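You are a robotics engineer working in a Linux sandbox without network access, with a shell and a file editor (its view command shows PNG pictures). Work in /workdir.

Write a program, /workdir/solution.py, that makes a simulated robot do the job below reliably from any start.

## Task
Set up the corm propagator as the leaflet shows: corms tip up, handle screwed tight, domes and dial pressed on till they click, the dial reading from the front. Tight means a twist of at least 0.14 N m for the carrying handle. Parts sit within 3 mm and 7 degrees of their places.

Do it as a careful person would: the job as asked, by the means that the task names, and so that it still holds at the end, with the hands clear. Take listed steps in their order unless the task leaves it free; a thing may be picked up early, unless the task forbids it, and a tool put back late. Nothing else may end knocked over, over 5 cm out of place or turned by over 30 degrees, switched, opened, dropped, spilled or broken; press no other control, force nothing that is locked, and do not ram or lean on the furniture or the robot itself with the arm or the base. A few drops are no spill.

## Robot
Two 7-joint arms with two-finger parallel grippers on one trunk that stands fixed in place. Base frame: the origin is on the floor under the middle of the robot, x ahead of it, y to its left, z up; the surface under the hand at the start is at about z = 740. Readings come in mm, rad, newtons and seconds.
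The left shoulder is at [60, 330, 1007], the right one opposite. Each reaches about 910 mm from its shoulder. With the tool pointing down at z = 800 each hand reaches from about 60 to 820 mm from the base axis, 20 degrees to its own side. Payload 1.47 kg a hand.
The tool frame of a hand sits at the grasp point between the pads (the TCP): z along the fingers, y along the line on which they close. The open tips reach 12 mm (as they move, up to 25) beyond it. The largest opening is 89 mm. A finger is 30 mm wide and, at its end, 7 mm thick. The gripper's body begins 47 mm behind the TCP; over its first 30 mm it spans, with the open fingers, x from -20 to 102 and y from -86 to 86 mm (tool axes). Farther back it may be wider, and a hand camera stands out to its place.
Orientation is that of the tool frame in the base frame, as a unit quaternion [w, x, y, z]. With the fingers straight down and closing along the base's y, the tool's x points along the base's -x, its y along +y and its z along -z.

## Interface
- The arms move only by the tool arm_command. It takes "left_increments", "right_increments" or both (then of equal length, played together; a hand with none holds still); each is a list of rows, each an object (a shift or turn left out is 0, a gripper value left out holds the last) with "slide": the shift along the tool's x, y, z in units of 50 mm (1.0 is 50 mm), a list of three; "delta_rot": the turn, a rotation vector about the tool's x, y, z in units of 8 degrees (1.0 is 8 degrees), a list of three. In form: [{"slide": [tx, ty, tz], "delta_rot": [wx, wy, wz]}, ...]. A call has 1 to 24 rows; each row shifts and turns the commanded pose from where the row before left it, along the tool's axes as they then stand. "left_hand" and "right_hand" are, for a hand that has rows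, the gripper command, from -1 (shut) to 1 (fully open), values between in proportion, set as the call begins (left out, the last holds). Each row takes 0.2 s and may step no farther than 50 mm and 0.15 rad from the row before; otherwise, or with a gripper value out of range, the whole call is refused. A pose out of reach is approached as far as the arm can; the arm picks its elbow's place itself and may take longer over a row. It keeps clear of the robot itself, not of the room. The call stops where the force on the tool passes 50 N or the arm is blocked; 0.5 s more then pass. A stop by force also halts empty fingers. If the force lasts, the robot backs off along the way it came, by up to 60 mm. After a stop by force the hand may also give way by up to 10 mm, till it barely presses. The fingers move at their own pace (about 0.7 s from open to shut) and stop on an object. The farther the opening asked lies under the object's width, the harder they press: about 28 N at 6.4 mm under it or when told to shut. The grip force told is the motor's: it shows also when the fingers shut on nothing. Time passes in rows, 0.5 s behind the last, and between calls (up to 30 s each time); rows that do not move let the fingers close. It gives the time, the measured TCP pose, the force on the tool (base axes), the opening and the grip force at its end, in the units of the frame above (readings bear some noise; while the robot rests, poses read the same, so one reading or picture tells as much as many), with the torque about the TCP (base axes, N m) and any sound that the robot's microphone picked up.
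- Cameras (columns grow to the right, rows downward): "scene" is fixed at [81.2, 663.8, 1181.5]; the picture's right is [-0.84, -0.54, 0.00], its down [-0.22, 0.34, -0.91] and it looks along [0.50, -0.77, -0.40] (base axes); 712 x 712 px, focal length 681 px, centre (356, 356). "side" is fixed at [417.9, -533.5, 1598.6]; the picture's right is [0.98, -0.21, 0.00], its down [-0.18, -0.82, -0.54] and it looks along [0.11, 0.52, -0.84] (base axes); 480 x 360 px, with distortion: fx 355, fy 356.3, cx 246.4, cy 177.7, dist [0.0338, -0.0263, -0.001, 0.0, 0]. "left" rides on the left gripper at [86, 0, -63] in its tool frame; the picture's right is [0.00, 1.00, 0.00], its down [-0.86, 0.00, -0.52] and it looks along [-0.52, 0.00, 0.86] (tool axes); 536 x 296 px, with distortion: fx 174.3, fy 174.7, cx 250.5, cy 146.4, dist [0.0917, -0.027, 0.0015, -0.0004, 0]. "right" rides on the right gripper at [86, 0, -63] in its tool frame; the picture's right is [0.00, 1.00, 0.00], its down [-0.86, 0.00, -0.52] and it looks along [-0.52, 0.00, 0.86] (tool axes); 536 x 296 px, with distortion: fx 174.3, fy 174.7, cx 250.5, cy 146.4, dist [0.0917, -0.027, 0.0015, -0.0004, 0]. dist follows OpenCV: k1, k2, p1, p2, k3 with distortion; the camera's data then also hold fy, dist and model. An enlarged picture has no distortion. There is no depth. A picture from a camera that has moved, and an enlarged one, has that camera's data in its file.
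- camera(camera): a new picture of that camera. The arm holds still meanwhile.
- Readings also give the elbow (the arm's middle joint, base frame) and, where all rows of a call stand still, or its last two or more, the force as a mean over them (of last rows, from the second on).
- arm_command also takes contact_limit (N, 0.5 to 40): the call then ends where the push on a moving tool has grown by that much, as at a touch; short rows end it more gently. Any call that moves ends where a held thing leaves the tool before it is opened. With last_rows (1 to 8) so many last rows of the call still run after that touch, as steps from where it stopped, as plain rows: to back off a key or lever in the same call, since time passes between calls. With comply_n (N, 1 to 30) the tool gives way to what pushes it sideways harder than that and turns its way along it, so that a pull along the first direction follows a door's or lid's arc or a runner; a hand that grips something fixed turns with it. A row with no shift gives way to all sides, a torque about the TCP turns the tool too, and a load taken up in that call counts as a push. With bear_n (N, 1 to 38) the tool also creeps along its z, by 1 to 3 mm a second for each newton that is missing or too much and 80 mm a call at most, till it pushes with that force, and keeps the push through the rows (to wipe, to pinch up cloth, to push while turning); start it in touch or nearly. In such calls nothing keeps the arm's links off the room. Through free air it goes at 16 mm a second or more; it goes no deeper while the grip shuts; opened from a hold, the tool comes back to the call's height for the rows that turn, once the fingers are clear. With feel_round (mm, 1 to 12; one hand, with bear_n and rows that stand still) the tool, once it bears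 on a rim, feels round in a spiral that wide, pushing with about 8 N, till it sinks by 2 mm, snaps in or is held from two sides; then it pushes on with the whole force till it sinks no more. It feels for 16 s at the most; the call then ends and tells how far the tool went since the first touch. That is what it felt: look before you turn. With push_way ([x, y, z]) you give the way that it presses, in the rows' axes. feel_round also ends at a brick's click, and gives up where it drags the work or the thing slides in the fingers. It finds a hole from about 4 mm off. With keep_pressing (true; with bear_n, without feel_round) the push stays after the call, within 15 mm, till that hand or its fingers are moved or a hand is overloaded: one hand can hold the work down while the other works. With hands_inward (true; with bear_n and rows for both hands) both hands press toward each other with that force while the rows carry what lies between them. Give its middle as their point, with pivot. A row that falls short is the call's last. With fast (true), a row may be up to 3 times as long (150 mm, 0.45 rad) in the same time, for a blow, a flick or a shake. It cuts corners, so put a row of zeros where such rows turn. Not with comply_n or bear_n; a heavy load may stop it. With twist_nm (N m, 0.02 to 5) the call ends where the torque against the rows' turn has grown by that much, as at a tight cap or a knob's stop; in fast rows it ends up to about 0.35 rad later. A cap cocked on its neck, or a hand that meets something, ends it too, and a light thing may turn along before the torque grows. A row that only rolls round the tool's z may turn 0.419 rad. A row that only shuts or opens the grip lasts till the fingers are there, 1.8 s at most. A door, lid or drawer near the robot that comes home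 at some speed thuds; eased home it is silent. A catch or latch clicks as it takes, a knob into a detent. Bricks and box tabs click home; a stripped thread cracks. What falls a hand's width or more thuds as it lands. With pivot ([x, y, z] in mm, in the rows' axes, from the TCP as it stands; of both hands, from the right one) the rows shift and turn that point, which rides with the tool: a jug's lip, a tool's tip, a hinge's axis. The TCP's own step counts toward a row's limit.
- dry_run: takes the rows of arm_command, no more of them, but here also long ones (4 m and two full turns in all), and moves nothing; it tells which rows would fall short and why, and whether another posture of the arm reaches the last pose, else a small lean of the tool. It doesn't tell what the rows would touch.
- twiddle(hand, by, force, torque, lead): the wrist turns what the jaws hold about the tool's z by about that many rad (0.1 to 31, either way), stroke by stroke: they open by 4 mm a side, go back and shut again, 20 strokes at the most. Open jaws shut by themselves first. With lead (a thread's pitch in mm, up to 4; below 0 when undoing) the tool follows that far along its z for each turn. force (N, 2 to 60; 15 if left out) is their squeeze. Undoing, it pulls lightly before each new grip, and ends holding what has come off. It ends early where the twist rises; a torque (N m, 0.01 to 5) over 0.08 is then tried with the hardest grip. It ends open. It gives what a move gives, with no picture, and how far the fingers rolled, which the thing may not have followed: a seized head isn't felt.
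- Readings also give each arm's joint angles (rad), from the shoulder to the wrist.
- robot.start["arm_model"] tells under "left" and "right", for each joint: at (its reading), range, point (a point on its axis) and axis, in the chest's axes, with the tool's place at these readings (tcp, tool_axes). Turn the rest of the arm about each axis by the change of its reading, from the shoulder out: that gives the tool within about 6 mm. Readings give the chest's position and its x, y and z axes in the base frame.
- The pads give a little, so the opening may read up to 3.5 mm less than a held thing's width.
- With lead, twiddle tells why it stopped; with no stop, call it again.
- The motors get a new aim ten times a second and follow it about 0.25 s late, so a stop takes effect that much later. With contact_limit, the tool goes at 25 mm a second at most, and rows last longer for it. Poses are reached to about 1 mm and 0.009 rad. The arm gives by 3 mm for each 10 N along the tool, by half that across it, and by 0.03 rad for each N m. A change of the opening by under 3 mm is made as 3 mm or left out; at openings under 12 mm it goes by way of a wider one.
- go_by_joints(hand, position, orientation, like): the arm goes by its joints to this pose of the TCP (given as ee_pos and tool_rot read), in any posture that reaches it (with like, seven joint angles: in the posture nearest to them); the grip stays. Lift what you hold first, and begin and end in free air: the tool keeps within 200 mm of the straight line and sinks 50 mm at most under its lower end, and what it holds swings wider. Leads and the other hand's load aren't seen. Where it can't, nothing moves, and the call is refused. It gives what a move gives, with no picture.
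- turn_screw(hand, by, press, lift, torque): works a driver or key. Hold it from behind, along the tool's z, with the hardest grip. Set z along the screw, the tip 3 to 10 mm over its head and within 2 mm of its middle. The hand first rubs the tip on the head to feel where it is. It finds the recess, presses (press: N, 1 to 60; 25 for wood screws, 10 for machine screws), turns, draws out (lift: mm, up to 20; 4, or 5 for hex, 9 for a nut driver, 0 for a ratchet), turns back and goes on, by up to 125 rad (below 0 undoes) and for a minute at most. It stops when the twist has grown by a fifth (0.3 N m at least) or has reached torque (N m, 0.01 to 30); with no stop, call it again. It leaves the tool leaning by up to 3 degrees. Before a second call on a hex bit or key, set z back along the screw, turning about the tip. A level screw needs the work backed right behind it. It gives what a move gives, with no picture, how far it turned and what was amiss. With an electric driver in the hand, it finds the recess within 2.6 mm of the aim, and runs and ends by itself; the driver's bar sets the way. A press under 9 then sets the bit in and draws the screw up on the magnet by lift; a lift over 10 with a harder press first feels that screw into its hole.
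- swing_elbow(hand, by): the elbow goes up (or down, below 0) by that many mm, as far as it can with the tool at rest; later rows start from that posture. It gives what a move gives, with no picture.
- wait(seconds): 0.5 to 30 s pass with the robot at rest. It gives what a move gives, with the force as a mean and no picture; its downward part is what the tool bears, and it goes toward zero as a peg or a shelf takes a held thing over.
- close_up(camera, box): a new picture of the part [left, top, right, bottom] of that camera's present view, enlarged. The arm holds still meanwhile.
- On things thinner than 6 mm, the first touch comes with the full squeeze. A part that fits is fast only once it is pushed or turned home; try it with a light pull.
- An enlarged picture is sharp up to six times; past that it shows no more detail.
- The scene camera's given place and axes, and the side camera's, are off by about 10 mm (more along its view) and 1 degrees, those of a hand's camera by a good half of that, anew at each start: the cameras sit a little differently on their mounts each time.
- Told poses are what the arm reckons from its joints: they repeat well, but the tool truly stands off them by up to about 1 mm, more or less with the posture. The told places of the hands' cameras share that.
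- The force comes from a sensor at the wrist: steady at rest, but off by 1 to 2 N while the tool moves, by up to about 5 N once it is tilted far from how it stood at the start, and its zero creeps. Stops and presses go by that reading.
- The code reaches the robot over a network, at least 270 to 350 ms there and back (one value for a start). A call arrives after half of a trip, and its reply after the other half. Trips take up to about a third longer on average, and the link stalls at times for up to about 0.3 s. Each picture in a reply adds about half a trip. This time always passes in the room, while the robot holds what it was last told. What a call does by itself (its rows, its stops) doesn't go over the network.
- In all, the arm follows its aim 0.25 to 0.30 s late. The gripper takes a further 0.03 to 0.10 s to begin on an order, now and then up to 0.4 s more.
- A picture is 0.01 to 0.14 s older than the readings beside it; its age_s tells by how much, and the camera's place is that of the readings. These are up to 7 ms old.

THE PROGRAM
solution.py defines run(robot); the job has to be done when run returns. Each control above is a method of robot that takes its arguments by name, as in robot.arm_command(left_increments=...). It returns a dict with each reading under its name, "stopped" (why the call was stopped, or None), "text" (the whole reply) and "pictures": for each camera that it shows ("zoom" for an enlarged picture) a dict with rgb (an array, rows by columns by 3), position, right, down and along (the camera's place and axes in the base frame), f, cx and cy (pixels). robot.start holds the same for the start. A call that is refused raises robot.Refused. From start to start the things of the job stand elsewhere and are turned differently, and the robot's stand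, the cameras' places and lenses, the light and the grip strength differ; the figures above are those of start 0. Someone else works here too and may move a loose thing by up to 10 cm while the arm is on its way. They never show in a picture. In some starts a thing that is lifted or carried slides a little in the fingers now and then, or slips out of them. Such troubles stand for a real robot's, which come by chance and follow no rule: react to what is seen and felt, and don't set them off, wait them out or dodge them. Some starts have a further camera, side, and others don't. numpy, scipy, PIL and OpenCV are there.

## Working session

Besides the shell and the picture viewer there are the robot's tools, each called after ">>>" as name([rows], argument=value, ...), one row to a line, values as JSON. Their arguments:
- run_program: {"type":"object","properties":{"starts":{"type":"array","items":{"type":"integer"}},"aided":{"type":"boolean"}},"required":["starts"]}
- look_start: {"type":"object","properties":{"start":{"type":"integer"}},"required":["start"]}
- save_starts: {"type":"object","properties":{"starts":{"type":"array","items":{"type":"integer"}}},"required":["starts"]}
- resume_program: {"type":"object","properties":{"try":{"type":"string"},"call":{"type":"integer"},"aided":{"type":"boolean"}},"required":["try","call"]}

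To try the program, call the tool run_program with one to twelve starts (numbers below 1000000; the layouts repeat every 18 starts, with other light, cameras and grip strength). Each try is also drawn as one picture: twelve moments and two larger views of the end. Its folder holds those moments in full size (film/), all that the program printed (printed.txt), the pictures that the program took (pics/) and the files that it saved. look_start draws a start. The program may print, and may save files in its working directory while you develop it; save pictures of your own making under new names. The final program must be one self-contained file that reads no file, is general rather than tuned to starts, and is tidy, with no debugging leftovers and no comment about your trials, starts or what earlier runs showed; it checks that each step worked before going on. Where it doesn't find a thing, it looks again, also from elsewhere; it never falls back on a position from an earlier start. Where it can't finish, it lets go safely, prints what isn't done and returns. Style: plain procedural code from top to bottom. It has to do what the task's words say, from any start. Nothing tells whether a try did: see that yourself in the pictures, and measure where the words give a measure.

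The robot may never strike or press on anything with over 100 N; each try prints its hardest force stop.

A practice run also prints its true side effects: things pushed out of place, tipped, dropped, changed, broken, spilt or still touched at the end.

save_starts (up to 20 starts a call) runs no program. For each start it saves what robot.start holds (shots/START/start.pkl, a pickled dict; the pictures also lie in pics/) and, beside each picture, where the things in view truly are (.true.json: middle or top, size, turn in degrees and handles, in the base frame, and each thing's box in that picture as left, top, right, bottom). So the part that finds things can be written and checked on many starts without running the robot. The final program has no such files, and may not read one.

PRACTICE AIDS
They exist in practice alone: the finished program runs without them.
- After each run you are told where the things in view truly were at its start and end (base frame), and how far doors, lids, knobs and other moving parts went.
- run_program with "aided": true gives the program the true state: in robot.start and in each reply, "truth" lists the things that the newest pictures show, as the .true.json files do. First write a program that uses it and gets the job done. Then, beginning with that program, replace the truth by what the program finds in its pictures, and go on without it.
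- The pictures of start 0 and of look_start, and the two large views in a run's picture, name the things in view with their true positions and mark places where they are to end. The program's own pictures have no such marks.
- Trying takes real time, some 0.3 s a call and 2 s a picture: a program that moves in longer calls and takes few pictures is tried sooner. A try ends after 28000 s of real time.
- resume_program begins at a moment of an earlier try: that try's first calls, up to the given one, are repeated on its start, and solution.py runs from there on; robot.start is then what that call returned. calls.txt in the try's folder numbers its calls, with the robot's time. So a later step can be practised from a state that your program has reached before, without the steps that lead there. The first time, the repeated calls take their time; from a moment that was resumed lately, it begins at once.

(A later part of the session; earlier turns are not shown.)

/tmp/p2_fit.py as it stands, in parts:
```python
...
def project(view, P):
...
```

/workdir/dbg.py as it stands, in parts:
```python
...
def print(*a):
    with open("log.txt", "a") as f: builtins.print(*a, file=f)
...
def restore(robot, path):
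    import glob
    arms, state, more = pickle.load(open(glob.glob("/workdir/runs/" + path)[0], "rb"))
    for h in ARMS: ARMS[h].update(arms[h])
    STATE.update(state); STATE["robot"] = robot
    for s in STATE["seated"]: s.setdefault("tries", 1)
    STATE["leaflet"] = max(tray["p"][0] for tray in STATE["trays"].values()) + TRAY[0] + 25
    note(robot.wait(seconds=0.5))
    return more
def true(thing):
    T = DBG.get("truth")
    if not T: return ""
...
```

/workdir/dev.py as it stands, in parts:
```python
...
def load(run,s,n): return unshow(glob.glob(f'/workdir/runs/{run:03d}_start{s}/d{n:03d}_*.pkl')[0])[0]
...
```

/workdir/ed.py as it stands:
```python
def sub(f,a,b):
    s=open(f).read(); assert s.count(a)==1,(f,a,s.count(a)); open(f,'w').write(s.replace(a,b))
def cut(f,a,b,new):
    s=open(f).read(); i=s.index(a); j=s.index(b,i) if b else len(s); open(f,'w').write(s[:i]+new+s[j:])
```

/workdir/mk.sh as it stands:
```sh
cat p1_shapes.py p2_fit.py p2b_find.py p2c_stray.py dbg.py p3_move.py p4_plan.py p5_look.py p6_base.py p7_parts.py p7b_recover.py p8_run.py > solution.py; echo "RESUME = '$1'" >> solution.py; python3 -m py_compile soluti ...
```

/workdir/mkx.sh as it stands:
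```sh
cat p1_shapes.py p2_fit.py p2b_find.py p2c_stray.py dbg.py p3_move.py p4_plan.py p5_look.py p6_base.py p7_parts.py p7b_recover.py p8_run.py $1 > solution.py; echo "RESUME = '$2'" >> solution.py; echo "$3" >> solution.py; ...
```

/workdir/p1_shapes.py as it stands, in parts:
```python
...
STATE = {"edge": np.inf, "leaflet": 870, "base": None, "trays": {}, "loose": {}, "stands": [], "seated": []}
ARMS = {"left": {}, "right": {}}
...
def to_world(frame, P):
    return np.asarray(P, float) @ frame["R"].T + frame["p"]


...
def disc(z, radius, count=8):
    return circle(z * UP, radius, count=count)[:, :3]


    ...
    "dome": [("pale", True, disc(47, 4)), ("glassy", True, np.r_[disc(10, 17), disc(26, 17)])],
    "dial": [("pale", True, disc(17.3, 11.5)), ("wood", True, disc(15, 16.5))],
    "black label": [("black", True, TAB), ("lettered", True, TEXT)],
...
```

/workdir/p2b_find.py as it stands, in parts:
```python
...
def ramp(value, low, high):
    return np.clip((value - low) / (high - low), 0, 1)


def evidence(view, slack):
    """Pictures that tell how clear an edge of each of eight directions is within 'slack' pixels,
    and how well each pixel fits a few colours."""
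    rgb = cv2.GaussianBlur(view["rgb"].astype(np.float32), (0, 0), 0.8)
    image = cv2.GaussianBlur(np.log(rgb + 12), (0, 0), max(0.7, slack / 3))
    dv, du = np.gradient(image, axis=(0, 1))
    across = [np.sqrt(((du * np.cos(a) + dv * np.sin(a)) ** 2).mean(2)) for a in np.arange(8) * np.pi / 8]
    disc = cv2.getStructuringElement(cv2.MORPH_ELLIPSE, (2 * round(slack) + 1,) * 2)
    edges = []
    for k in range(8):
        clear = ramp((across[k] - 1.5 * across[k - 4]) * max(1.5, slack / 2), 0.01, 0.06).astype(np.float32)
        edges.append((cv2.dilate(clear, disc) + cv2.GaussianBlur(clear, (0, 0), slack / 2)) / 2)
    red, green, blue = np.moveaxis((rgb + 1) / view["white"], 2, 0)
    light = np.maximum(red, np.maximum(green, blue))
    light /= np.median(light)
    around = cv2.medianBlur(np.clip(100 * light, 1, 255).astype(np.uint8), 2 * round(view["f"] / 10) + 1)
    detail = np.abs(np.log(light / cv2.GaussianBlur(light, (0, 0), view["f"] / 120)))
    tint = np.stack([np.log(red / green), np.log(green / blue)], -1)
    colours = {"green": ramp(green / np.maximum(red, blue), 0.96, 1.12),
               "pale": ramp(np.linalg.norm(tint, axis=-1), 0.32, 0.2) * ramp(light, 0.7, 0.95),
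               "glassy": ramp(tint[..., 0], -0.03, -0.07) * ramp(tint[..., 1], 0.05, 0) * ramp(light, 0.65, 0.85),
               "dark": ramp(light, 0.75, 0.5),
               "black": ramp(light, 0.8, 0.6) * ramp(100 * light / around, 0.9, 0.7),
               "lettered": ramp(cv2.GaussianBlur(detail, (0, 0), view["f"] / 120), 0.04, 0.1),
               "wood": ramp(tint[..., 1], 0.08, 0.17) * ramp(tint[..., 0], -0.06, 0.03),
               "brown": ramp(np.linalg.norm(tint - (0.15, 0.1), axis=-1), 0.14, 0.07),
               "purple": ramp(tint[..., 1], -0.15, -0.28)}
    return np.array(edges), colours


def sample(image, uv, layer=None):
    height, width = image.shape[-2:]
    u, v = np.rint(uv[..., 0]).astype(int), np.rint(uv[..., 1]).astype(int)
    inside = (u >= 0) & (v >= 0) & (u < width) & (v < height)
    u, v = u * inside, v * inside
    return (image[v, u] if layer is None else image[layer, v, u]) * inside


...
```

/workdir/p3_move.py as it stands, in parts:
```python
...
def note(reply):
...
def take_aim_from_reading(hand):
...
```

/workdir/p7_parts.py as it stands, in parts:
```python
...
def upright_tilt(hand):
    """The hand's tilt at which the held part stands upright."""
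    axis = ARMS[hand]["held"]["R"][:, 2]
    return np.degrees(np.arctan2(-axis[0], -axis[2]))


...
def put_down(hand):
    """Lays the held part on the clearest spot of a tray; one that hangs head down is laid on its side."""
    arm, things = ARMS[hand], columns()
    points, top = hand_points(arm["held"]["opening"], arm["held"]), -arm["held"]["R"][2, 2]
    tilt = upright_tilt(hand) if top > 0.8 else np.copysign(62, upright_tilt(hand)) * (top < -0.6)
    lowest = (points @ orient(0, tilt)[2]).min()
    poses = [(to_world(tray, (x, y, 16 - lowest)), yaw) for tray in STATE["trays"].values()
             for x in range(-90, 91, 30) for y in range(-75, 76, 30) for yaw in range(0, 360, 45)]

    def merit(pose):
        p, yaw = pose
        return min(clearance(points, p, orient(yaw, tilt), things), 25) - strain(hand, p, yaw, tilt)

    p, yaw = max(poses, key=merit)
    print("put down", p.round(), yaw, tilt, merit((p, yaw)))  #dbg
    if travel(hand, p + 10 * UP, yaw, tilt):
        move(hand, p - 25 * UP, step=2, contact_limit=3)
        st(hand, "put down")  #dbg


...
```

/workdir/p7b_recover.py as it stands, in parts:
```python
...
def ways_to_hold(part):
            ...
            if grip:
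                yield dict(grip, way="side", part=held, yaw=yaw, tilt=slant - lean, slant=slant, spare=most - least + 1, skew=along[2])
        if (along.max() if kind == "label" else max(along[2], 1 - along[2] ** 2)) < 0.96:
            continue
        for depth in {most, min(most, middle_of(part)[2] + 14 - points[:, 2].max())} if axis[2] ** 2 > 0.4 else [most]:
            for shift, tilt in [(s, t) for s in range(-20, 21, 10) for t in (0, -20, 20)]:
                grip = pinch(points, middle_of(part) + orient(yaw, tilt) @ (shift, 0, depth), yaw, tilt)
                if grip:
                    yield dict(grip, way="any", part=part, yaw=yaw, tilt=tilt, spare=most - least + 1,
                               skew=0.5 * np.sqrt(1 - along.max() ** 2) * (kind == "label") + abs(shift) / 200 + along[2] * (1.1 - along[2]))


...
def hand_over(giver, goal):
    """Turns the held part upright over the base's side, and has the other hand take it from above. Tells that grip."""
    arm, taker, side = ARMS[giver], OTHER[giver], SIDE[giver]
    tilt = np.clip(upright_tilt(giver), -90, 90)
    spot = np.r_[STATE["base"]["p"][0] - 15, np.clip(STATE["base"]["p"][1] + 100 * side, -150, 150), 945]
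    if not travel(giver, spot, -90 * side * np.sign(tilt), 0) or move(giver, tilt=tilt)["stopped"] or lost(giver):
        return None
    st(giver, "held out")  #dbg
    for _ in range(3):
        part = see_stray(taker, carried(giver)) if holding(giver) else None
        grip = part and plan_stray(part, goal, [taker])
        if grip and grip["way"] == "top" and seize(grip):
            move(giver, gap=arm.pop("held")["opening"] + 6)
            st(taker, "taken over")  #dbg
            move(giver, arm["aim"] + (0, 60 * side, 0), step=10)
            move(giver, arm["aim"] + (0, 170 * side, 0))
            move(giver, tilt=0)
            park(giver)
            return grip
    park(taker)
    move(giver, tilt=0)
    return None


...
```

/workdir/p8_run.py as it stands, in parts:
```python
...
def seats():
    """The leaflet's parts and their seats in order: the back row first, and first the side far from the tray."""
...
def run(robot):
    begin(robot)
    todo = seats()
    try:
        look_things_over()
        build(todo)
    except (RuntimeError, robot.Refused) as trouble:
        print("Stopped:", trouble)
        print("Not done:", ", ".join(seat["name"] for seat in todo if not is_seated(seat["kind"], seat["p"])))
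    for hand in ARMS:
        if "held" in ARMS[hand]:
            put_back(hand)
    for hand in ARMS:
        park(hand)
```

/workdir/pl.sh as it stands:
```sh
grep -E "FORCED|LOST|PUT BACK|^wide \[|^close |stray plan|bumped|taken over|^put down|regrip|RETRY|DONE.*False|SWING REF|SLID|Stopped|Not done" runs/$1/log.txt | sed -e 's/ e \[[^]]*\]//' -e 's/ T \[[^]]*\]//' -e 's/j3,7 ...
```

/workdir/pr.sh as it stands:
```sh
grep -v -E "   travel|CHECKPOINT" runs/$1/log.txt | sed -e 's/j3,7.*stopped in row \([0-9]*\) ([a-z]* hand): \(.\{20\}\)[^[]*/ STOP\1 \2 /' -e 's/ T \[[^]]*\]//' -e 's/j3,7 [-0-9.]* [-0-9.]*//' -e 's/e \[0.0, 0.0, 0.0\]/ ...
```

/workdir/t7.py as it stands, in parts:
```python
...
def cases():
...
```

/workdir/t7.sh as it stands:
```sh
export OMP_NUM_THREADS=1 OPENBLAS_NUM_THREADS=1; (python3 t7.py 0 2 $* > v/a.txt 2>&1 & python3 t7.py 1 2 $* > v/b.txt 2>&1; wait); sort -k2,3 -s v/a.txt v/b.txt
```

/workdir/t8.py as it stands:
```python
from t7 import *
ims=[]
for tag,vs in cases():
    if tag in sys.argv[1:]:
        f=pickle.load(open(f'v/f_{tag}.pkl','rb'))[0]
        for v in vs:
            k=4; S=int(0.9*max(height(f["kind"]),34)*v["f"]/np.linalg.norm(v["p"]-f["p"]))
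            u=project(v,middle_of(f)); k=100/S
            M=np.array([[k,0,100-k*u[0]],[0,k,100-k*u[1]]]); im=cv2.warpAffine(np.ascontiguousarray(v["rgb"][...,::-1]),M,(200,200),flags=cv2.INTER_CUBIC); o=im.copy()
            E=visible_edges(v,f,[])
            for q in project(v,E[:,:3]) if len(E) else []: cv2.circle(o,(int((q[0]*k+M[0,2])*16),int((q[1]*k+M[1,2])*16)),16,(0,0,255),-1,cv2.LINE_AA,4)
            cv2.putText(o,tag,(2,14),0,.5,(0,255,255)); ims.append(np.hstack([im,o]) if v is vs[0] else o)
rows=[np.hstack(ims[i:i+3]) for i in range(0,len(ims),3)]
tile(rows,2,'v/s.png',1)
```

View /workdir/v/s.png

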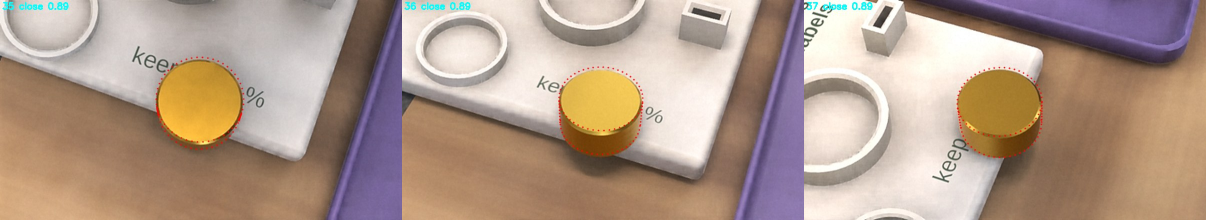

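```bash
cd /workdir; python3 - <<'E'
from ed import *
sub('p2b_find.py','''               "brown": ramp''','''               "gold": ramp(tint[..., 1], 0.45, 0.7),
               "brown": ramp''')
sub('p1_shapes.py','''"dial": [("pale", True, disc(17.3, 11.5)), ("wood", True, disc(15, 16.5))],''','''"dial": [("gold", True, disc(14, 16.2, 12))],''')
sub('p7b_recover.py','''    spot = np.r_[STATE["base"]["p"][0] - 15, np.clip(STATE["base"]["p"][1] + 100 * side, -150, 150), 945]
''','''    x, y, _ = STATE["base"]["p"]
    spot = np.r_[min(x - 15, 565), (0, 915) if goal["kind"] == "handle" else (np.clip(y + 100 * side, -150, 150), 945)]
''')
sub('p7b_recover.py','''                    yield dict(grip, way="any", part=part, yaw=yaw, tilt=tilt, spare=most - least + 1,
                               skew=0.5 * np.sqrt(1 - along.max() ** 2) * (kind == "label") + abs(shift) / 200 + along[2] * (1.1 - along[2]))''','''                    skew = 0.5 * np.sqrt(1 - along.max() ** 2) * (kind == "label") + along[2] * (1.1 - along[2])
                    skew += abs(shift) / 200 + (20 - tilt) / 80 * (axis[2] < -0.7)
                    yield dict(grip, way="any", part=part, yaw=yaw, tilt=tilt, spare=most - least + 1, skew=skew)''')
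sub('p7_parts.py','''np.copysign(62, upright_tilt(hand)) * (top < -0.6)''','''-65 * (top < -0.6)''')
sub('dbg.py','''    note(robot.wait(seconds=0.5))
''','''    note(robot.wait(seconds=0.5))
    if "ASTRAY" in globals():
        for h in ARMS: ARMS[h].pop("yaw"); take_aim_from_reading(h)
''')
sub('p8_run.py','''    todo = seats()
''','''    todo = seats()
    if "ASTRAY" in globals(): todo[len(STATE["seated"])]["astray"] = np.array(ASTRAY, float)  #dbg
''')
E
cat cp.py; grep -n -B2 "LOST dial" runs/041_start43/log.txt | cut -c1-80;  grep -n -B2 "LOST handle" runs/041_start40/log.txt | cut -c1-80; sed -i 's/^WIDE=.*/WIDE=[]/' t7.py; sh t7.sh dial; awk 'NR>95 && NR<100' runs/041_start43/calls.txt | cut -c1-120
```

```text
import sys,re
run,tag=sys.argv[1:3]
t=[float(l.split()[-1]) for l in open(f'runs/{run}/log.txt') if l.startswith(f'CHECKPOINT {tag} ')][0]
print([l.split()[0] for l in open(f'runs/{run}/calls.txt') if l[0].isdigit() and float(l.split()[1])<=t+0.05][-1])
119-   shut 416.2 [458.6, -267.4, 777.0] e [-0.2, 0.3, 0.1] yaw -30.3 F [-0.3, -
120-FORCED DROP
121:LOST dial [468.  17. 779.]
75-   shut 159.1 [555.0, -384.3, 861.6] e [0.1, 0.2, 0.4] yaw -40.0 F [0.3, 0.0,
76-FORCED DROP
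77:LOST handle [646. -78. 783.]
33.003 dial [509. -44. 764.] L2 s0.17 m0.68 | None | 0.12 0.39
96 206.6 s arm_command
97 209.3 s go_by_joints
98 210.9 s arm_command
99 213.1 s go_by_joints
```

```bash
cd /workdir; python3 - <<'E'
from ed import *
sub('p2b_find.py','''"gold": ramp(tint[..., 1], 0.45, 0.7),''','''"gold": cv2.dilate(ramp(tint[..., 1], 0.4, 0.65), disc),''')
E
sh t7.sh dial; awk '$2>416 && $2<440' runs/041_start43/calls.txt | cut -c1-60 | head -9; awk '$2>159 && $2<180' runs/041_start40/calls.txt | cut -c1-60 | head -9
```

```text
33.003 dial [509. -44. 764.] L3 s0.21 m0.64 | None | 0.14 0.40
149 416.2 s arm_command
150 418.3 s arm_command
151 420.3 s arm_command
152 424.2 s arm_command
153 426.1 s arm_command
154 428.3 s arm_command
155 429.7 s arm_command
156 431.9 s arm_command
157 434.4 s arm_command
79 159.1 s arm_command
80 161.2 s arm_command
81 163.3 s arm_command
82 167.9 s arm_command
83 169.8 s arm_command
84 171.6 s arm_command
85 173.5 s arm_command
86 175.5 s arm_command
87 177.0 s arm_command
```

```bash
cd /workdir; python3 - <<'E'
from t7 import *
for tag,vs in cases():
    if tag=="33.003":
        f=pickle.load(open(f'v/f_{tag}.pkl','rb'))[0]
        for v in vs:
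            rgb=(cv2.GaussianBlur(v["rgb"].astype(np.float32),(0,0),0.8)+1)/v["white"]; t=np.log(rgb[...,1]/rgb[...,2])
            print([sample(t,project(v,to_world(f,disc(z,r,12)))).round(1).tolist() for z,r in ((14,16.2),(16.5,16))])
E
python3 t8.py 33.003
```

```text
[[0.2, 0.2, 0.0, 0.1, 0.2, 0.2, 0.3, 0.5, 0.6, 0.4, 0.4, 0.3], [0.3, 0.2, 0.2, 0.2, 0.4, 0.3, 0.3, 0.5, 0.4, 0.2, 0.2, 0.2]]
[[0.0, -0.0, -0.1, -0.1, -0.1, -0.0, 0.1, 0.2, 0.6, 0.4, 0.4, 0.2], [0.0, -0.0, 0.0, -0.0, -0.0, 0.1, 0.1, 0.2, 0.1, 0.0, 0.0, 0.0]]
[[-0.0, -0.1, -0.1, 0.0, 0.2, 0.4, 0.8, 0.8, 0.6, 0.4, 0.1, 0.0], [0.0, 0.0, 0.0, 0.1, 0.2, 0.3, 0.3, 0.1, 0.1, 0.1, 0.1, 0.0]]
```

View /workdir/v/s.png

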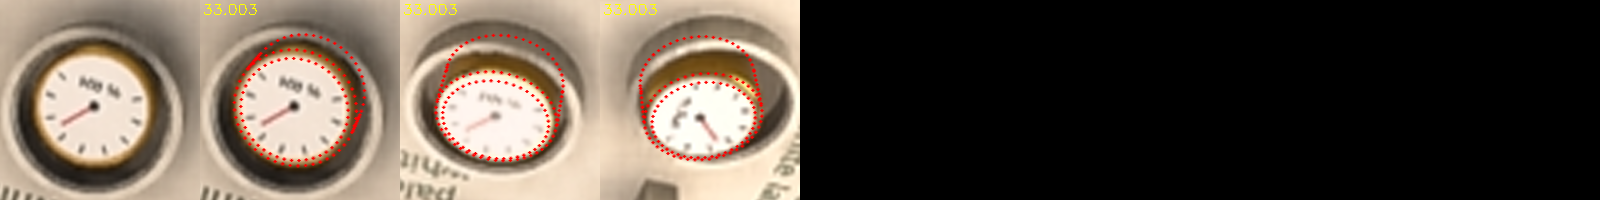

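```bash
cd /workdir; python3 - <<'E'
from ed import *
sub('p2b_find.py','''"gold": cv2.dilate(ramp(tint[..., 1], 0.4, 0.65), disc),''','''"gold": ndimage.maximum_filter(ramp(tint[..., 1], 0.35, 0.55), round(view["f"] / 16)),''')
E
sh t7.sh dial; sh mkx.sh x0.py 041_start43/cp_1.pkl "SEED=1; DROPS=[]; STOP=2; ASTRAY=(468,17,779)"
```

```text
33.003 dial [512. -44. 763.] L176 s0.47 m0.73 | None
```

>>> resume_program(try="041_start43", call=155, aided=true)

```text
start 43: the program ran to its end; ended at 1321 s after 391 calls; force stops 0; side effects: none; picture: runs/042_start43/film.png
truly, at the start (base frame, mm): propagator base middle [555.0, 87.0, 756.0], turned -93.0 degrees; green cup middle [522.0, 402.0, 762.0], turned -89.0 degrees; dark corm middle [430.0, 434.0, 761.0], turned -89.0 degrees; black corm label middle [410.0, -135.0, 769.0], turned -90.0 degrees; green cup middle [523.0, 312.0, 762.0], turned -89.0 degrees; pale corm middle [430.0, 382.0, 761.0], turned -89.0 degrees; white corm label middle [453.0, -135.0, 769.0], turned -90.0 degrees; green cup middle [605.0, 403.0, 762.0], turned -89.0 degrees; dark corm middle [431.0, 278.0, 761.0], turned -89.0 degrees; black corm label middle [410.0, -200.0, 769.0], turned -90.0 degrees; green cup middle [630.0, 319.0, 762.0], turned -34.0 degrees; pale corm middle [431.0, 330.0, 761.0], turned -89.0 degrees; white corm label middle [453.0, -200.0, 769.0], turned -90.0 degrees; clear dome middle [527.0, -165.0, 770.0], turned -90.0 degrees; clear dome middle [527.0, -255.0, 770.0], turned -90.0 degrees; clear dome middle [610.0, -165.0, 770.0], turned -90.0 degrees
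truly, at the end (base frame, mm): propagator base middle [530.0, 51.0, 756.0], turned -91.0 degrees; green cup middle [522.0, 402.0, 762.0], turned -89.0 degrees; dark corm middle [430.0, 434.0, 761.0], turned -89.0 degrees; black corm label middle [410.0, -135.0, 769.0], turned -90.0 degrees; green cup middle [523.0, 312.0, 762.0], turned -89.0 degrees; pale corm middle [430.0, 382.0, 761.0], turned -91.0 degrees; white corm label middle [453.0, -135.0, 769.0], turned -90.0 degrees; green cup middle [605.0, 403.0, 762.0], turned -89.0 degrees; dark corm middle [431.0, 278.0, 761.0], turned -89.0 degrees; black corm label middle [410.0, -200.0, 769.0], turned -90.0 degrees; green cup middle [630.0, 319.0, 762.0], turned -34.0 degrees; pale corm middle [431.0, 330.0, 761.0], turned -89.0 degrees; white corm label middle [453.0, -200.0, 769.0], turned -90.0 degrees; clear dome middle [527.0, -165.0, 770.0], turned -90.0 degrees; clear dome middle [527.0, -255.0, 770.0], turned -90.0 degrees; clear dome middle [610.0, -165.0, 770.0], turned -90.0 degrees
```

```bash
cd /workdir; sh pl.sh 042_start43 170 40; grep DONE runs/042_start43/log.txt | cut -c1-150; sh mkx.sh x0.py 041_start40/cp_0.pkl "SEED=1; DROPS=[1]; STOP=2; ASTRAY=(646,-78,783)"
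```

```text
wide [([437, -21, 764.0], 177, 1.09, 0.8)
close dial [437.44, -20.37, 772.89] lean 177.59 match 0.89/242 score 1.09 
stray plan width: 34, way: any, yaw: 2, tilt: 20, hand: right, merit: 3.7, room: 7.2}
put down [ 423. -285.  782.] 315 -65 3.9941549936095693
wide [([399, -254, 750.0], 178, 0.89, 0.83)
close dial [398.94, -254.42, 761.69] lean 176.74 match 0.85/268 score 1.08 
stray plan width: 34.2, way: any, yaw: 166.6, tilt: 20, hand: right, merit: 2.5, room: 4.0}
   bumped 10.1 604.7 [404.6, -255.8, 781.5] F [-0.1, -0.5, 0.7] gap 43.2 0.0 
wide [([399, -254, 751.0], 180, 1.12, 0.87)
close dial [398.71, -254.09, 760.86] lean 179.78 match 0.96/266 score 1.04 
stray plan width: 33.8, way: any, yaw: 372.5, tilt: 20, hand: left, merit: 3.2, room: 4.1}
   bumped 5.5 686.7 [392.1, -256.2, 775.2] F [-1.2, 0.7, 0.1] gap 42.4 0.0 
put down [419. 428. 782.] 45 -65 5.199230226561709
wide [([407, 408, 761.0], 90, 0.81, 0.81)
close dial [401, 402.26, 761.31] lean 89.35 match 0.89/302 score 1.00 
stray plan width: 33.9, way: side, yaw: 394.7, tilt: -14.3, slant: 75, hand: left, merit: 4.8, room: 0.5}
   bumped 5.4 784.9 [398.1, 397.7, 778.6] F [-0.2, -0.6, 0.8] gap 42.9 0.1 
close dial [530.65, 131.57, 966.99] lean 165.58 match 0.86/240 score 0.96 
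stray plan width: 33.8, way: any, yaw: 359, tilt: 20, hand: right, merit: 2.8, room: 3.8}
close dial [531.03, 131.47, 966.29] lean 166.11 match 0.88/239 score 1.02 
stray plan width: 33.8, way: any, yaw: 359.7, tilt: 20, hand: right, merit: 1.9, room: 2.9}
close dial [531.2, 131.72, 966.12] lean 166.14 match 0.88/240 score 1.05 
stray plan width: 34.5, way: any, yaw: 10.7, tilt: 20, hand: right, merit: 2.6, room: 4.6}
put down [479. 428. 789.] 135 0 9.804104985848237
wide [([463, 443, 763.0], 91, 0.75, 0.79)
close dial [455.01, 448.04, 762.14] lean 90.26 match 0.79/334 score 0.90 
stray plan width: 34, way: any, yaw: 145.4, tilt: 0, hand: left, merit: 3, room: 7.9}
put down [479. 428. 785.] 135 0 9.804104985848237
wide [([465, 442, 762.0], 89, 0.71, 0.78)
close dial [458.24, 449.04, 761.88] lean 90.48 match 0.76/349 score 0.93 
stray plan width: 34, way: any, yaw: 134.5, tilt: 0, hand: left, merit: 3.6, room: 4.5}
put down [480. 278. 787.] 45 0 10.239726670546926
wide [([487, 285, 760.0], 90, 0.92, 0.86)
close dial [493.33, 291.48, 760.93] lean 90.14 match 0.90/356 score 0.89 
stray plan width: 33.9, way: any, yaw: 45.1, tilt: 0, hand: left, merit: 4.8, room: 7.3}
put down [480. 278. 785.] 45 0 10.239726670546926
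wide [([480, 279, 761.0], 88, 1.01, 0.73)
close dial [485.85, 284.87, 760.95] lean 90.08 match 0.88/359 score 0.89 
stray plan width: 33.9, way: side, yaw: 34.8, tilt: 0.1, slant: -90, hand: left, merit: 10.5, room: 5.7}
close dial [532.91, 137.48, 966.72] lean 166.39 match 0.82/238 score 0.93 
```

>>> resume_program(try="041_start40", call=85, aided=true)

```text
start 40: the program ran to its end; ended at 1118 s after 411 calls; force stops 1, the hardest at 50 N; side effects: none; picture: runs/043_start40/film.png
truly, at the start (base frame, mm): propagator base middle [740.0, -29.0, 756.0], turned -90.0 degrees; green cup middle [674.0, 311.0, 762.0], turned -87.0 degrees; dark corm middle [581.0, 338.0, 761.0], turned -87.0 degrees; black corm label middle [560.0, -235.0, 769.0], turned -90.0 degrees; green cup middle [679.0, 221.0, 762.0], turned -87.0 degrees; pale corm middle [584.0, 286.0, 761.0], turned -87.0 degrees; white corm label middle [603.0, -235.0, 769.0], turned -90.0 degrees; green cup middle [757.0, 315.0, 762.0], turned -87.0 degrees; dark corm middle [590.0, 183.0, 761.0], turned -87.0 degrees; black corm label middle [560.0, -300.0, 769.0], turned -90.0 degrees; green cup middle [762.0, 226.0, 762.0], turned -87.0 degrees; pale corm middle [587.0, 235.0, 761.0], turned -87.0 degrees; white corm label middle [603.0, -300.0, 769.0], turned -90.0 degrees; clear dome middle [677.0, -265.0, 770.0], turned -90.0 degrees; clear dome middle [677.0, -355.0, 770.0], turned -90.0 degrees; clear dome middle [760.0, -265.0, 770.0], turned -90.0 degrees
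truly, at the end (base frame, mm): propagator base middle [648.0, -314.0, 809.0], turned 142.0 degrees; green cup middle [674.0, 311.0, 762.0], turned -87.0 degrees; dark corm middle [581.0, 338.0, 761.0], turned -87.0 degrees; black corm label middle [561.0, -235.0, 769.0], turned -90.0 degrees; green cup middle [679.0, 221.0, 762.0], turned -87.0 degrees; pale corm middle [584.0, 286.0, 761.0], turned -87.0 degrees; white corm label middle [603.0, -235.0, 769.0], turned -90.0 degrees; green cup middle [757.0, 315.0, 762.0], turned -87.0 degrees; dark corm middle [590.0, 183.0, 761.0], turned -87.0 degrees; black corm label middle [560.0, -300.0, 769.0], turned -90.0 degrees; green cup middle [762.0, 226.0, 762.0], turned -87.0 degrees; pale corm middle [587.0, 235.0, 761.0], turned -87.0 degrees; white corm label middle [603.0, -300.0, 769.0], turned -90.0 degrees; clear dome middle [700.0, -297.0, 770.0], turned -100.0 degrees; clear dome middle [677.0, -355.0, 770.0], turned -90.0 degrees; clear dome middle [760.0, -265.0, 770.0], turned -90.0 degrees
```

```bash
cd /workdir; sh pl.sh 043_start40 170 40; grep -E "DONE|twiddle" runs/043_start40/log.txt | cut -c1-250
```

```text
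wide [([649, -189, 760.0], 92, 0.69, 0.87)
close handle [651.31, -131.14, 759.97] lean 90.22 match 0.88/592 score 0.90 
stray plan width: 9.5, way: side, yaw: -92.3, tilt: -10.2, slant: 80, spare: 5.5, hand: right, merit: 9.6, room: 2.6}
close handle [564.29, 17.27, 841.23] lean 0.88 match 0.89/463 score 0.64 
stray plan {way: top, yaw: 433.7, tilt: -0.8, slant: 0, width: 29.6, hand: left, merit: 22.5, room: 5.8}
   taken over 307.2 [564, 18.7, 957.9] F [-0.1, -0.4, 0.1] gap 29.6 28.4 
LOST handle [615.  -5. 841.]
wide [([604, -53, 768.0], 85, 0.64, 0.91)
close handle [596.33, 4.95, 763.95] lean 85.63 match 0.83/626 score 0.74 
stray plan width: 9.4, way: side, yaw: -72.4, tilt: -5.6, slant: 80, spare: 5.5, hand: right, merit: 0.9, room: -0.3}
   bumped 5.7 434.2 [606.2, -66.2, 791.7] F [0, -0.4, 0.5] gap 18.4 0.4 
wide [([604, -52, 768.0], 85, 0.45, 0.84)
close handle [596.31, 4.84, 763.86] lean 85.82 match 0.87/627 score 0.72 
stray plan width: 9.4, way: side, yaw: -82.3, tilt: -10.8, slant: 75, spare: 5.5, hand: right, merit: 1.3, room: -0.4}
   bumped 5.9 526.0 [607, -66.5, 791.4] F [0.3, -0.5, 0.5] gap 18.0 0.1 
wide [([604, -52, 769.0], 86, 0.47, 0.78)
close handle [596.31, 4.74, 764.29] lean 85.65 match 0.80/627 score 0.76 
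stray plan width: 9.5, way: side, yaw: 97.6, tilt: 0.6, slant: -85, spare: 5.5, hand: left, merit: 4.7, room: -0.3}
   bumped 5.7 610.8 [606, -64, 792.1] F [-0.8, -0.4, 1.3] gap 18.8 0.1 
wide [([605, -52, 768.0], 86, 0.45, 0.84)
close handle [596.25, 4.81, 764.35] lean 85.98 match 0.91/636 score 0.67 
stray plan width: 9.4, way: side, yaw: -72.2, tilt: -5.9, slant: 80, spare: 5.5, hand: right, merit: 1.2, room: -0.3}
   bumped 5.6 695.6 [606.3, -65.6, 791.6] F [-0.3, -0.4, 0.5] gap 18.4 0.3 
wide [([604, -52, 768.0], 86, 0.44, 0.83)
close handle [596.05, 4.9, 764.48] lean 85.98 match 0.87/633 score 0.73 
stray plan width: 9.5, way: side, yaw: -72.3, tilt: -5.9, slant: 80, spare: 5.5, hand: right, merit: 2.9, room: -0.2}
   bumped 5.6 785.1 [606.2, -65.1, 791.7] F [-0.1, -0.4, 0.7] gap 18.4 0.3 
wide [([605, -52, 768.0], 85, 0.43, 0.81)
close handle [595.78, 4.89, 764.77] lean 86.22 match 0.88/635 score 0.69 
stray plan width: 9.5, way: side, yaw: -72.1, tilt: -6.2, slant: 80, spare: 5.5, hand: right, merit: 2.5, room: -0.2}
   bumped 5.7 875.7 [605.8, -66, 791.8] F [0, -0.1, 0.7] gap 18.4 0.0 
wide [([604, -52, 769.0], 86, 0.45, 0.82)
close handle [595.92, 4.86, 765.03] lean 85.99 match 0.84/633 score 0.74 
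stray plan width: 9.5, way: side, yaw: 97.7, tilt: 1, slant: -85, spare: 5.5, hand: left, merit: 8.5, room: 0.0}
   bumped 5.2 961.9 [606.3, -65.6, 792.0] F [-0.9, 0.4, 0.5] gap 18.4 0.1 
close handle [564.17, -23.82, 842.3] lean 0.39 match 0.99/507 score 0.66 
stray plan {way: top, yaw: 362.4, tilt: 0.1, slant: 0, width: 29.6, hand: right, merit: 22.8, room: 4.8}
   taken over 1018.0 [564.2, -22.9, 960.1] F [0.5, -0.1, 0.1] gap 30.0 27.7 
RETRY x1
Stopped: the base wasnt found again
```

```bash
cd /workdir; sh pr.sh 043_start40 | awk '/taken over 307/{f=1} f{print; n++} n>9{exit}' | cut -c1-170; echo ...; sh pr.sh 043_start40 | awk '/taken over 1018/{f=1} f{print}' | head -40 | cut -c1-170
```

```text
   taken over 307.2 [564.0, 18.7, 957.9] e [-0.0, -0.3, -0.5] yaw 73.7 F [-0.1, -0.4, 0.1] gap 29.6 28.4   []
   swing [ 0.2  0.  -0.1] 323.8 [460.2, -430.0, 1109.9]  yaw -45.0 F [-0.1, -0.1, 0.1] gap 24.8 0.2   []
route [[564, 19, 958], [569, 17, 958], [573, 15, 958], [578, 13, 958], [582, 11, 958], [587, 9, 958], [591, 7, 958], [596, 5, 958], [600, 3, 958], [605, 0, 958], [609, -2
LOST handle [615.  -5. 841.]
===== handle [ 0.  0. 16.] 338.0
   swing [-0.7  0.1 -0.1] 344.8 [459.3, 430.1, 1019.9]  yaw 44.8 F [-0.3, -0.3, 0.0] gap 42.8 0.1   []
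   swing [0.7 0.1 0.3] 348.5 [548.3, -44.3, 980.3]  yaw 10.3 F [-0.1, -0.3, -0.2] gap 24.8 0.1   []
   swing [-0.4  0.1  0.4] 355.1 [526.0, -21.1, 980.4]  yaw 10.1 F [0.2, -0.3, -0.1] gap 88.8 0.1   []
   swing [ 0.1 -0.  -0.4] 363.2 [586.2, 52.1, 979.6]  yaw -79.5 F [0.3, -0.4, 0.0] gap 88.8 0.1   []
wide [([604.0, -53.0, 768.0], 85, 0.64, 0.91), ([604.0, -52.0, 769.0], 88, 0.55, 0.87), ([604.0, -51.0, 768.0], 85, 0.5, 0.84)]
...
   taken over 1018.0 [564.2, -22.9, 960.1] e [0.3, 0.3, 0.6] yaw 2.4 F [0.5, -0.1, 0.1] gap 30.0 27.7   []
   swing [-0.3  0.8 -0.1] 1031.5 [459.7, 430.8, 1109.9]  yaw 45.0 F [-0.3, 0.4, 0.0] gap 24.8 0.1   []
route [[564, -23, 959], [616, -5, 959]]
see base [615.51, -4.75, 739.02] yaw -90.61 lean 0.00 match 0.99/573 moved [-0.1 -0.  -0.2]
carried handle [615.16, -5.2, 781.45] yaw -107.92 lean 0.43 match 0.98/178  [ 0.1 -0.4  0.7] 
near base [615.4, -4.82, 738.96] yaw -90.61 lean 0.00 match 0.98/403 off [-0.1 -0.1 -0.1] TRUE-EST [-14.4, -0.2, 17.0] yaw -91.0 tilt 0
   lower [-0.1  0.3  6. ] 1048.1 [616.2, -4.7, 880.0]  yaw 7.9 F [0.0, 0.0, 0.3] gap 30.0 28.1  STOP10 the force on the too []
   rolled [ 0.5 -0.4  5. ] 1058.6 [616.4, -4.4, 879.0]  yaw -291.9 F [-3.0, 0.0, 4.6] gap 30.0 28.2   []
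   pulled 1061.6 [617.0, -6.3, 879.2] e [0.6, -1.9, -4.8] yaw -291.9 F [0.5, 0.0, -2.6] gap 30.0 28.0   []
RETRY handle 0 0
route [[617, -6, 901], [617, -6, 901], [617, -6, 901], [617, -6, 901], [617, -6, 901], [617, -6, 901], [617, -6, 901], [616, -6, 901], [616, -5, 901], [616, -5, 901], [61
see base [615.74, -4.71, 739.29] yaw -91.14 lean 0.00 match 0.21/575 moved [0.2 0.  0.3]
route [[616, -5, 999], [571, -13, 999]]
refind base [615.5, -5.06, 738.76] yaw -90.59 lean 0.00 match 0.29/640
spot [(0.36, 0.32), (0.33, 0.28), (0.33, 0.26)] base [624.03, -60.82, 741.32] yaw 5.34 lean 0.00 match 0.32/588
route [[556, -16, 999], [558, 3, 999]]
refind base [616.52, -4.93, 739.64] yaw -90.65 lean 0.00 match 0.27/612
spot [(0.39, 0.29), (0.38, 0.33), (0.36, 0.29)] base [733.0, 74.31, 751.54] yaw 89.93 lean 0.00 match 0.33/552
route [[559, 15, 999], [557, -4, 999]]
refind base [615.59, -4.48, 739.01] yaw -89.97 lean 0.00 match 0.31/640
spot [(0.35, 0.28), (0.34, 0.27), (0.34, 0.28)] base [609.89, -61.38, 744.59] yaw 0.77 lean 0.00 match 0.28/588
route [[556, -10, 999], [564, 9, 999], [571, 28, 999]]
refind base [615.84, -3.94, 740.07] yaw -90.30 lean 0.00 match 0.27/607
spot [(0.34, 0.27), (0.33, 0.28), (0.32, 0.27)] base [647.31, 99.82, 738.29] yaw -45.44 lean 0.00 match 0.28/640
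Stopped: the base wasn't found again
Not done: handle, dial, cup, cup, cup, cup, pale corm, dark corm, pale corm, dark corm, dome, dome, dome, dome, black label, white label, black label, white label
put down [ 633. -323.  874.] 315 -0.2532816660988586 11.520664003046212
route [[577, 41, 999], [603, -11, 999], [623, -64, 999], [632, -118, 999], [640, -173, 999], [649, -228, 999], [639, -285, 999]]
   swing [-0.9  0.1  0.6] 1115.2 [459.1, -429.9, 1020.6]  yaw -45.2 F [0.1, -0.1, 0.2] gap 42.0 0.0   []
```

View /workdir/runs/043_start40/film.png

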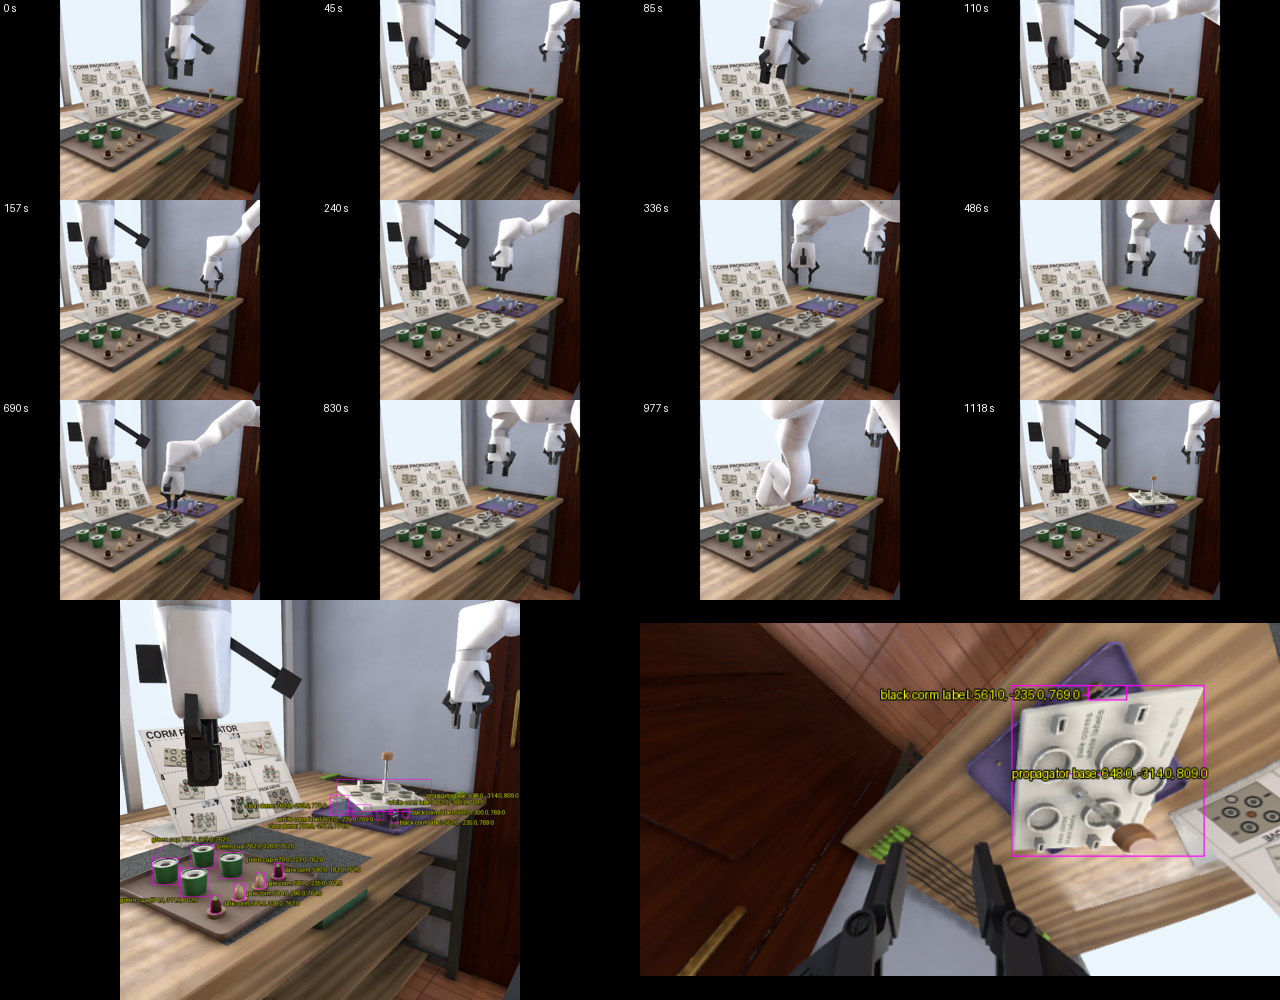

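```bash
cd /workdir; ls runs/043_start40 | grep -v -E "^d[0-9]"; grep -E "rolled|pulled" runs/043_start40/log.txt | cut -c1-300; grep -E "^10(4[89]|5|6)" runs/043_start40/trace.txt | sed -e "s/('left'.*('right'/R/" | cut -c1-260; grep -n "hardest" runs/043_start40/trace.txt | sed -e "s/('left'.*('right'/R/" | cut -c1-330 | tail -12; grep -E "pulled" runs/0{29,30,41}*/log.txt | sed -e 's/yaw.*F/F/' -e 's/T \[.*j3,7//' | cut -c1-200
```

```text
calls.txt
film
film.png
log.txt
pics
printed.txt
solution.py
trace.txt
   rolled [ 0.5 -0.4  5. ] 1058.6 [616.4, -4.4, 879.0] e [0.0, 0.0, 0.0] yaw -291.9 F [-3.0, 0.0, 4.6] T [-0.03, 0.12, 0.02] gap 30.0 28.2 j3,7 -0.367 2.347  []
   pulled 1061.6 [617.0, -6.3, 879.2] e [0.6, -1.9, -4.8] yaw -291.9 F [0.5, 0.0, -2.6] T [0.03, -0.01, 0.0] gap 30.0 28.0 j3,7 -0.368 2.346  []
1048.1 R, [616.2, -4.7, 880.0], [287.0, -265.2, 1189.0], [0.162, 0.759, 0.55, 1.304, -0.389, 1.194, -2.546]) []
1054.1 R, [615.9, -4.7, 879.5], [253.1, -216.1, 1203.1], [0.532, 0.675, -0.002, 1.339, -0.002, 1.122, 0.391]) []
1058.6 R, [616.4, -4.4, 879.0], [237.0, -182.0, 1194.8], [0.78, 0.721, -0.367, 1.309, 0.257, 1.164, 2.347]) []
1061.6 R, [617.0, -6.3, 879.2], [237.0, -182.0, 1194.8], [0.778, 0.717, -0.368, 1.312, 0.255, 1.164, 2.346]) []
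1063.1 R, [617.5, -6.5, 878.8], [236.9, -182.9, 1196.1], [0.777, 0.717, -0.367, 1.316, 0.257, 1.159, 2.342]) []
1065.3 R, [617.3, -6.7, 897.7], [235.0, -185.2, 1199.1], [0.777, 0.702, -0.372, 1.286, 0.248, 1.204, 2.349]) []
runs/029_start24/log.txt:   pulled 173.2 [550.8, -3.2, 877.1] e [0.0, 0.0, 0.0] F [0.0, 0.0, -0.5]  -0.661 2.227 stopped in row 5 (right hand): the force on the tool changed by as much as was asked; t
runs/029_start26/log.txt:   pulled 188.4 [554.5, 46.6, 877.2] e [0.0, 0.0, 0.0] F [-0.4, 0.0, -0.3]  -0.984 2.094 stopped in row 5 (right hand): the force on the tool changed by as much as was asked; 
runs/029_start27/log.txt:   pulled 173.0 [553.5, 0.2, 877.6] e [0.0, 0.0, 0.0] F [0.0, 1.2, 0.5]  -0.677 2.218 stopped in row 4 (right hand): the force on the tool changed by as much as was asked; the
runs/029_start37/log.txt:   pulled 175.8 [535.3, 48.6, 876.8] e [0.0, 0.0, 0.0] F [0.0, -0.2, -0.8]  -0.998 2.079 stopped in row 6 (right hand): the force on the tool changed by as much as was asked; 
runs/029_start38/log.txt:   pulled 166.2 [554.2, 1.4, 877.4] e [0.0, 0.0, 0.0] F [-0.4, 0.1, 0.3]  -0.675 2.217 stopped in row 5 (right hand): the force on the tool changed by as much as was asked; th
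runs/041_start42/log.txt:   pulled 261.6 [554.3, -0.6, 878.4] e [0.0, 0.0, 0.0] F [0.3, 1.2, 0.9]  -0.604 2.251 stopped in row 3 (right hand): the force on the tool changed by as much as was asked; th
runs/041_start43/log.txt:   pulled 278.0 [544.8, 51.1, 877.9] e [0.0, 0.0, 0.0] F [0.1, -1.2, 0.2]  -0.599 2.246 stopped in row 5 (right hand): the force on the tool changed by as much as was asked; t
runs/041_start45/log.txt:   pulled 306.1 [556.9, 2.0, 877.8] e [0.0, 0.0, 0.0] F [0.2, 0.7, 1.0]  0.358 -2.353 stopped in row 4 (left hand): the force on the tool changed by as much as was asked; the 
```

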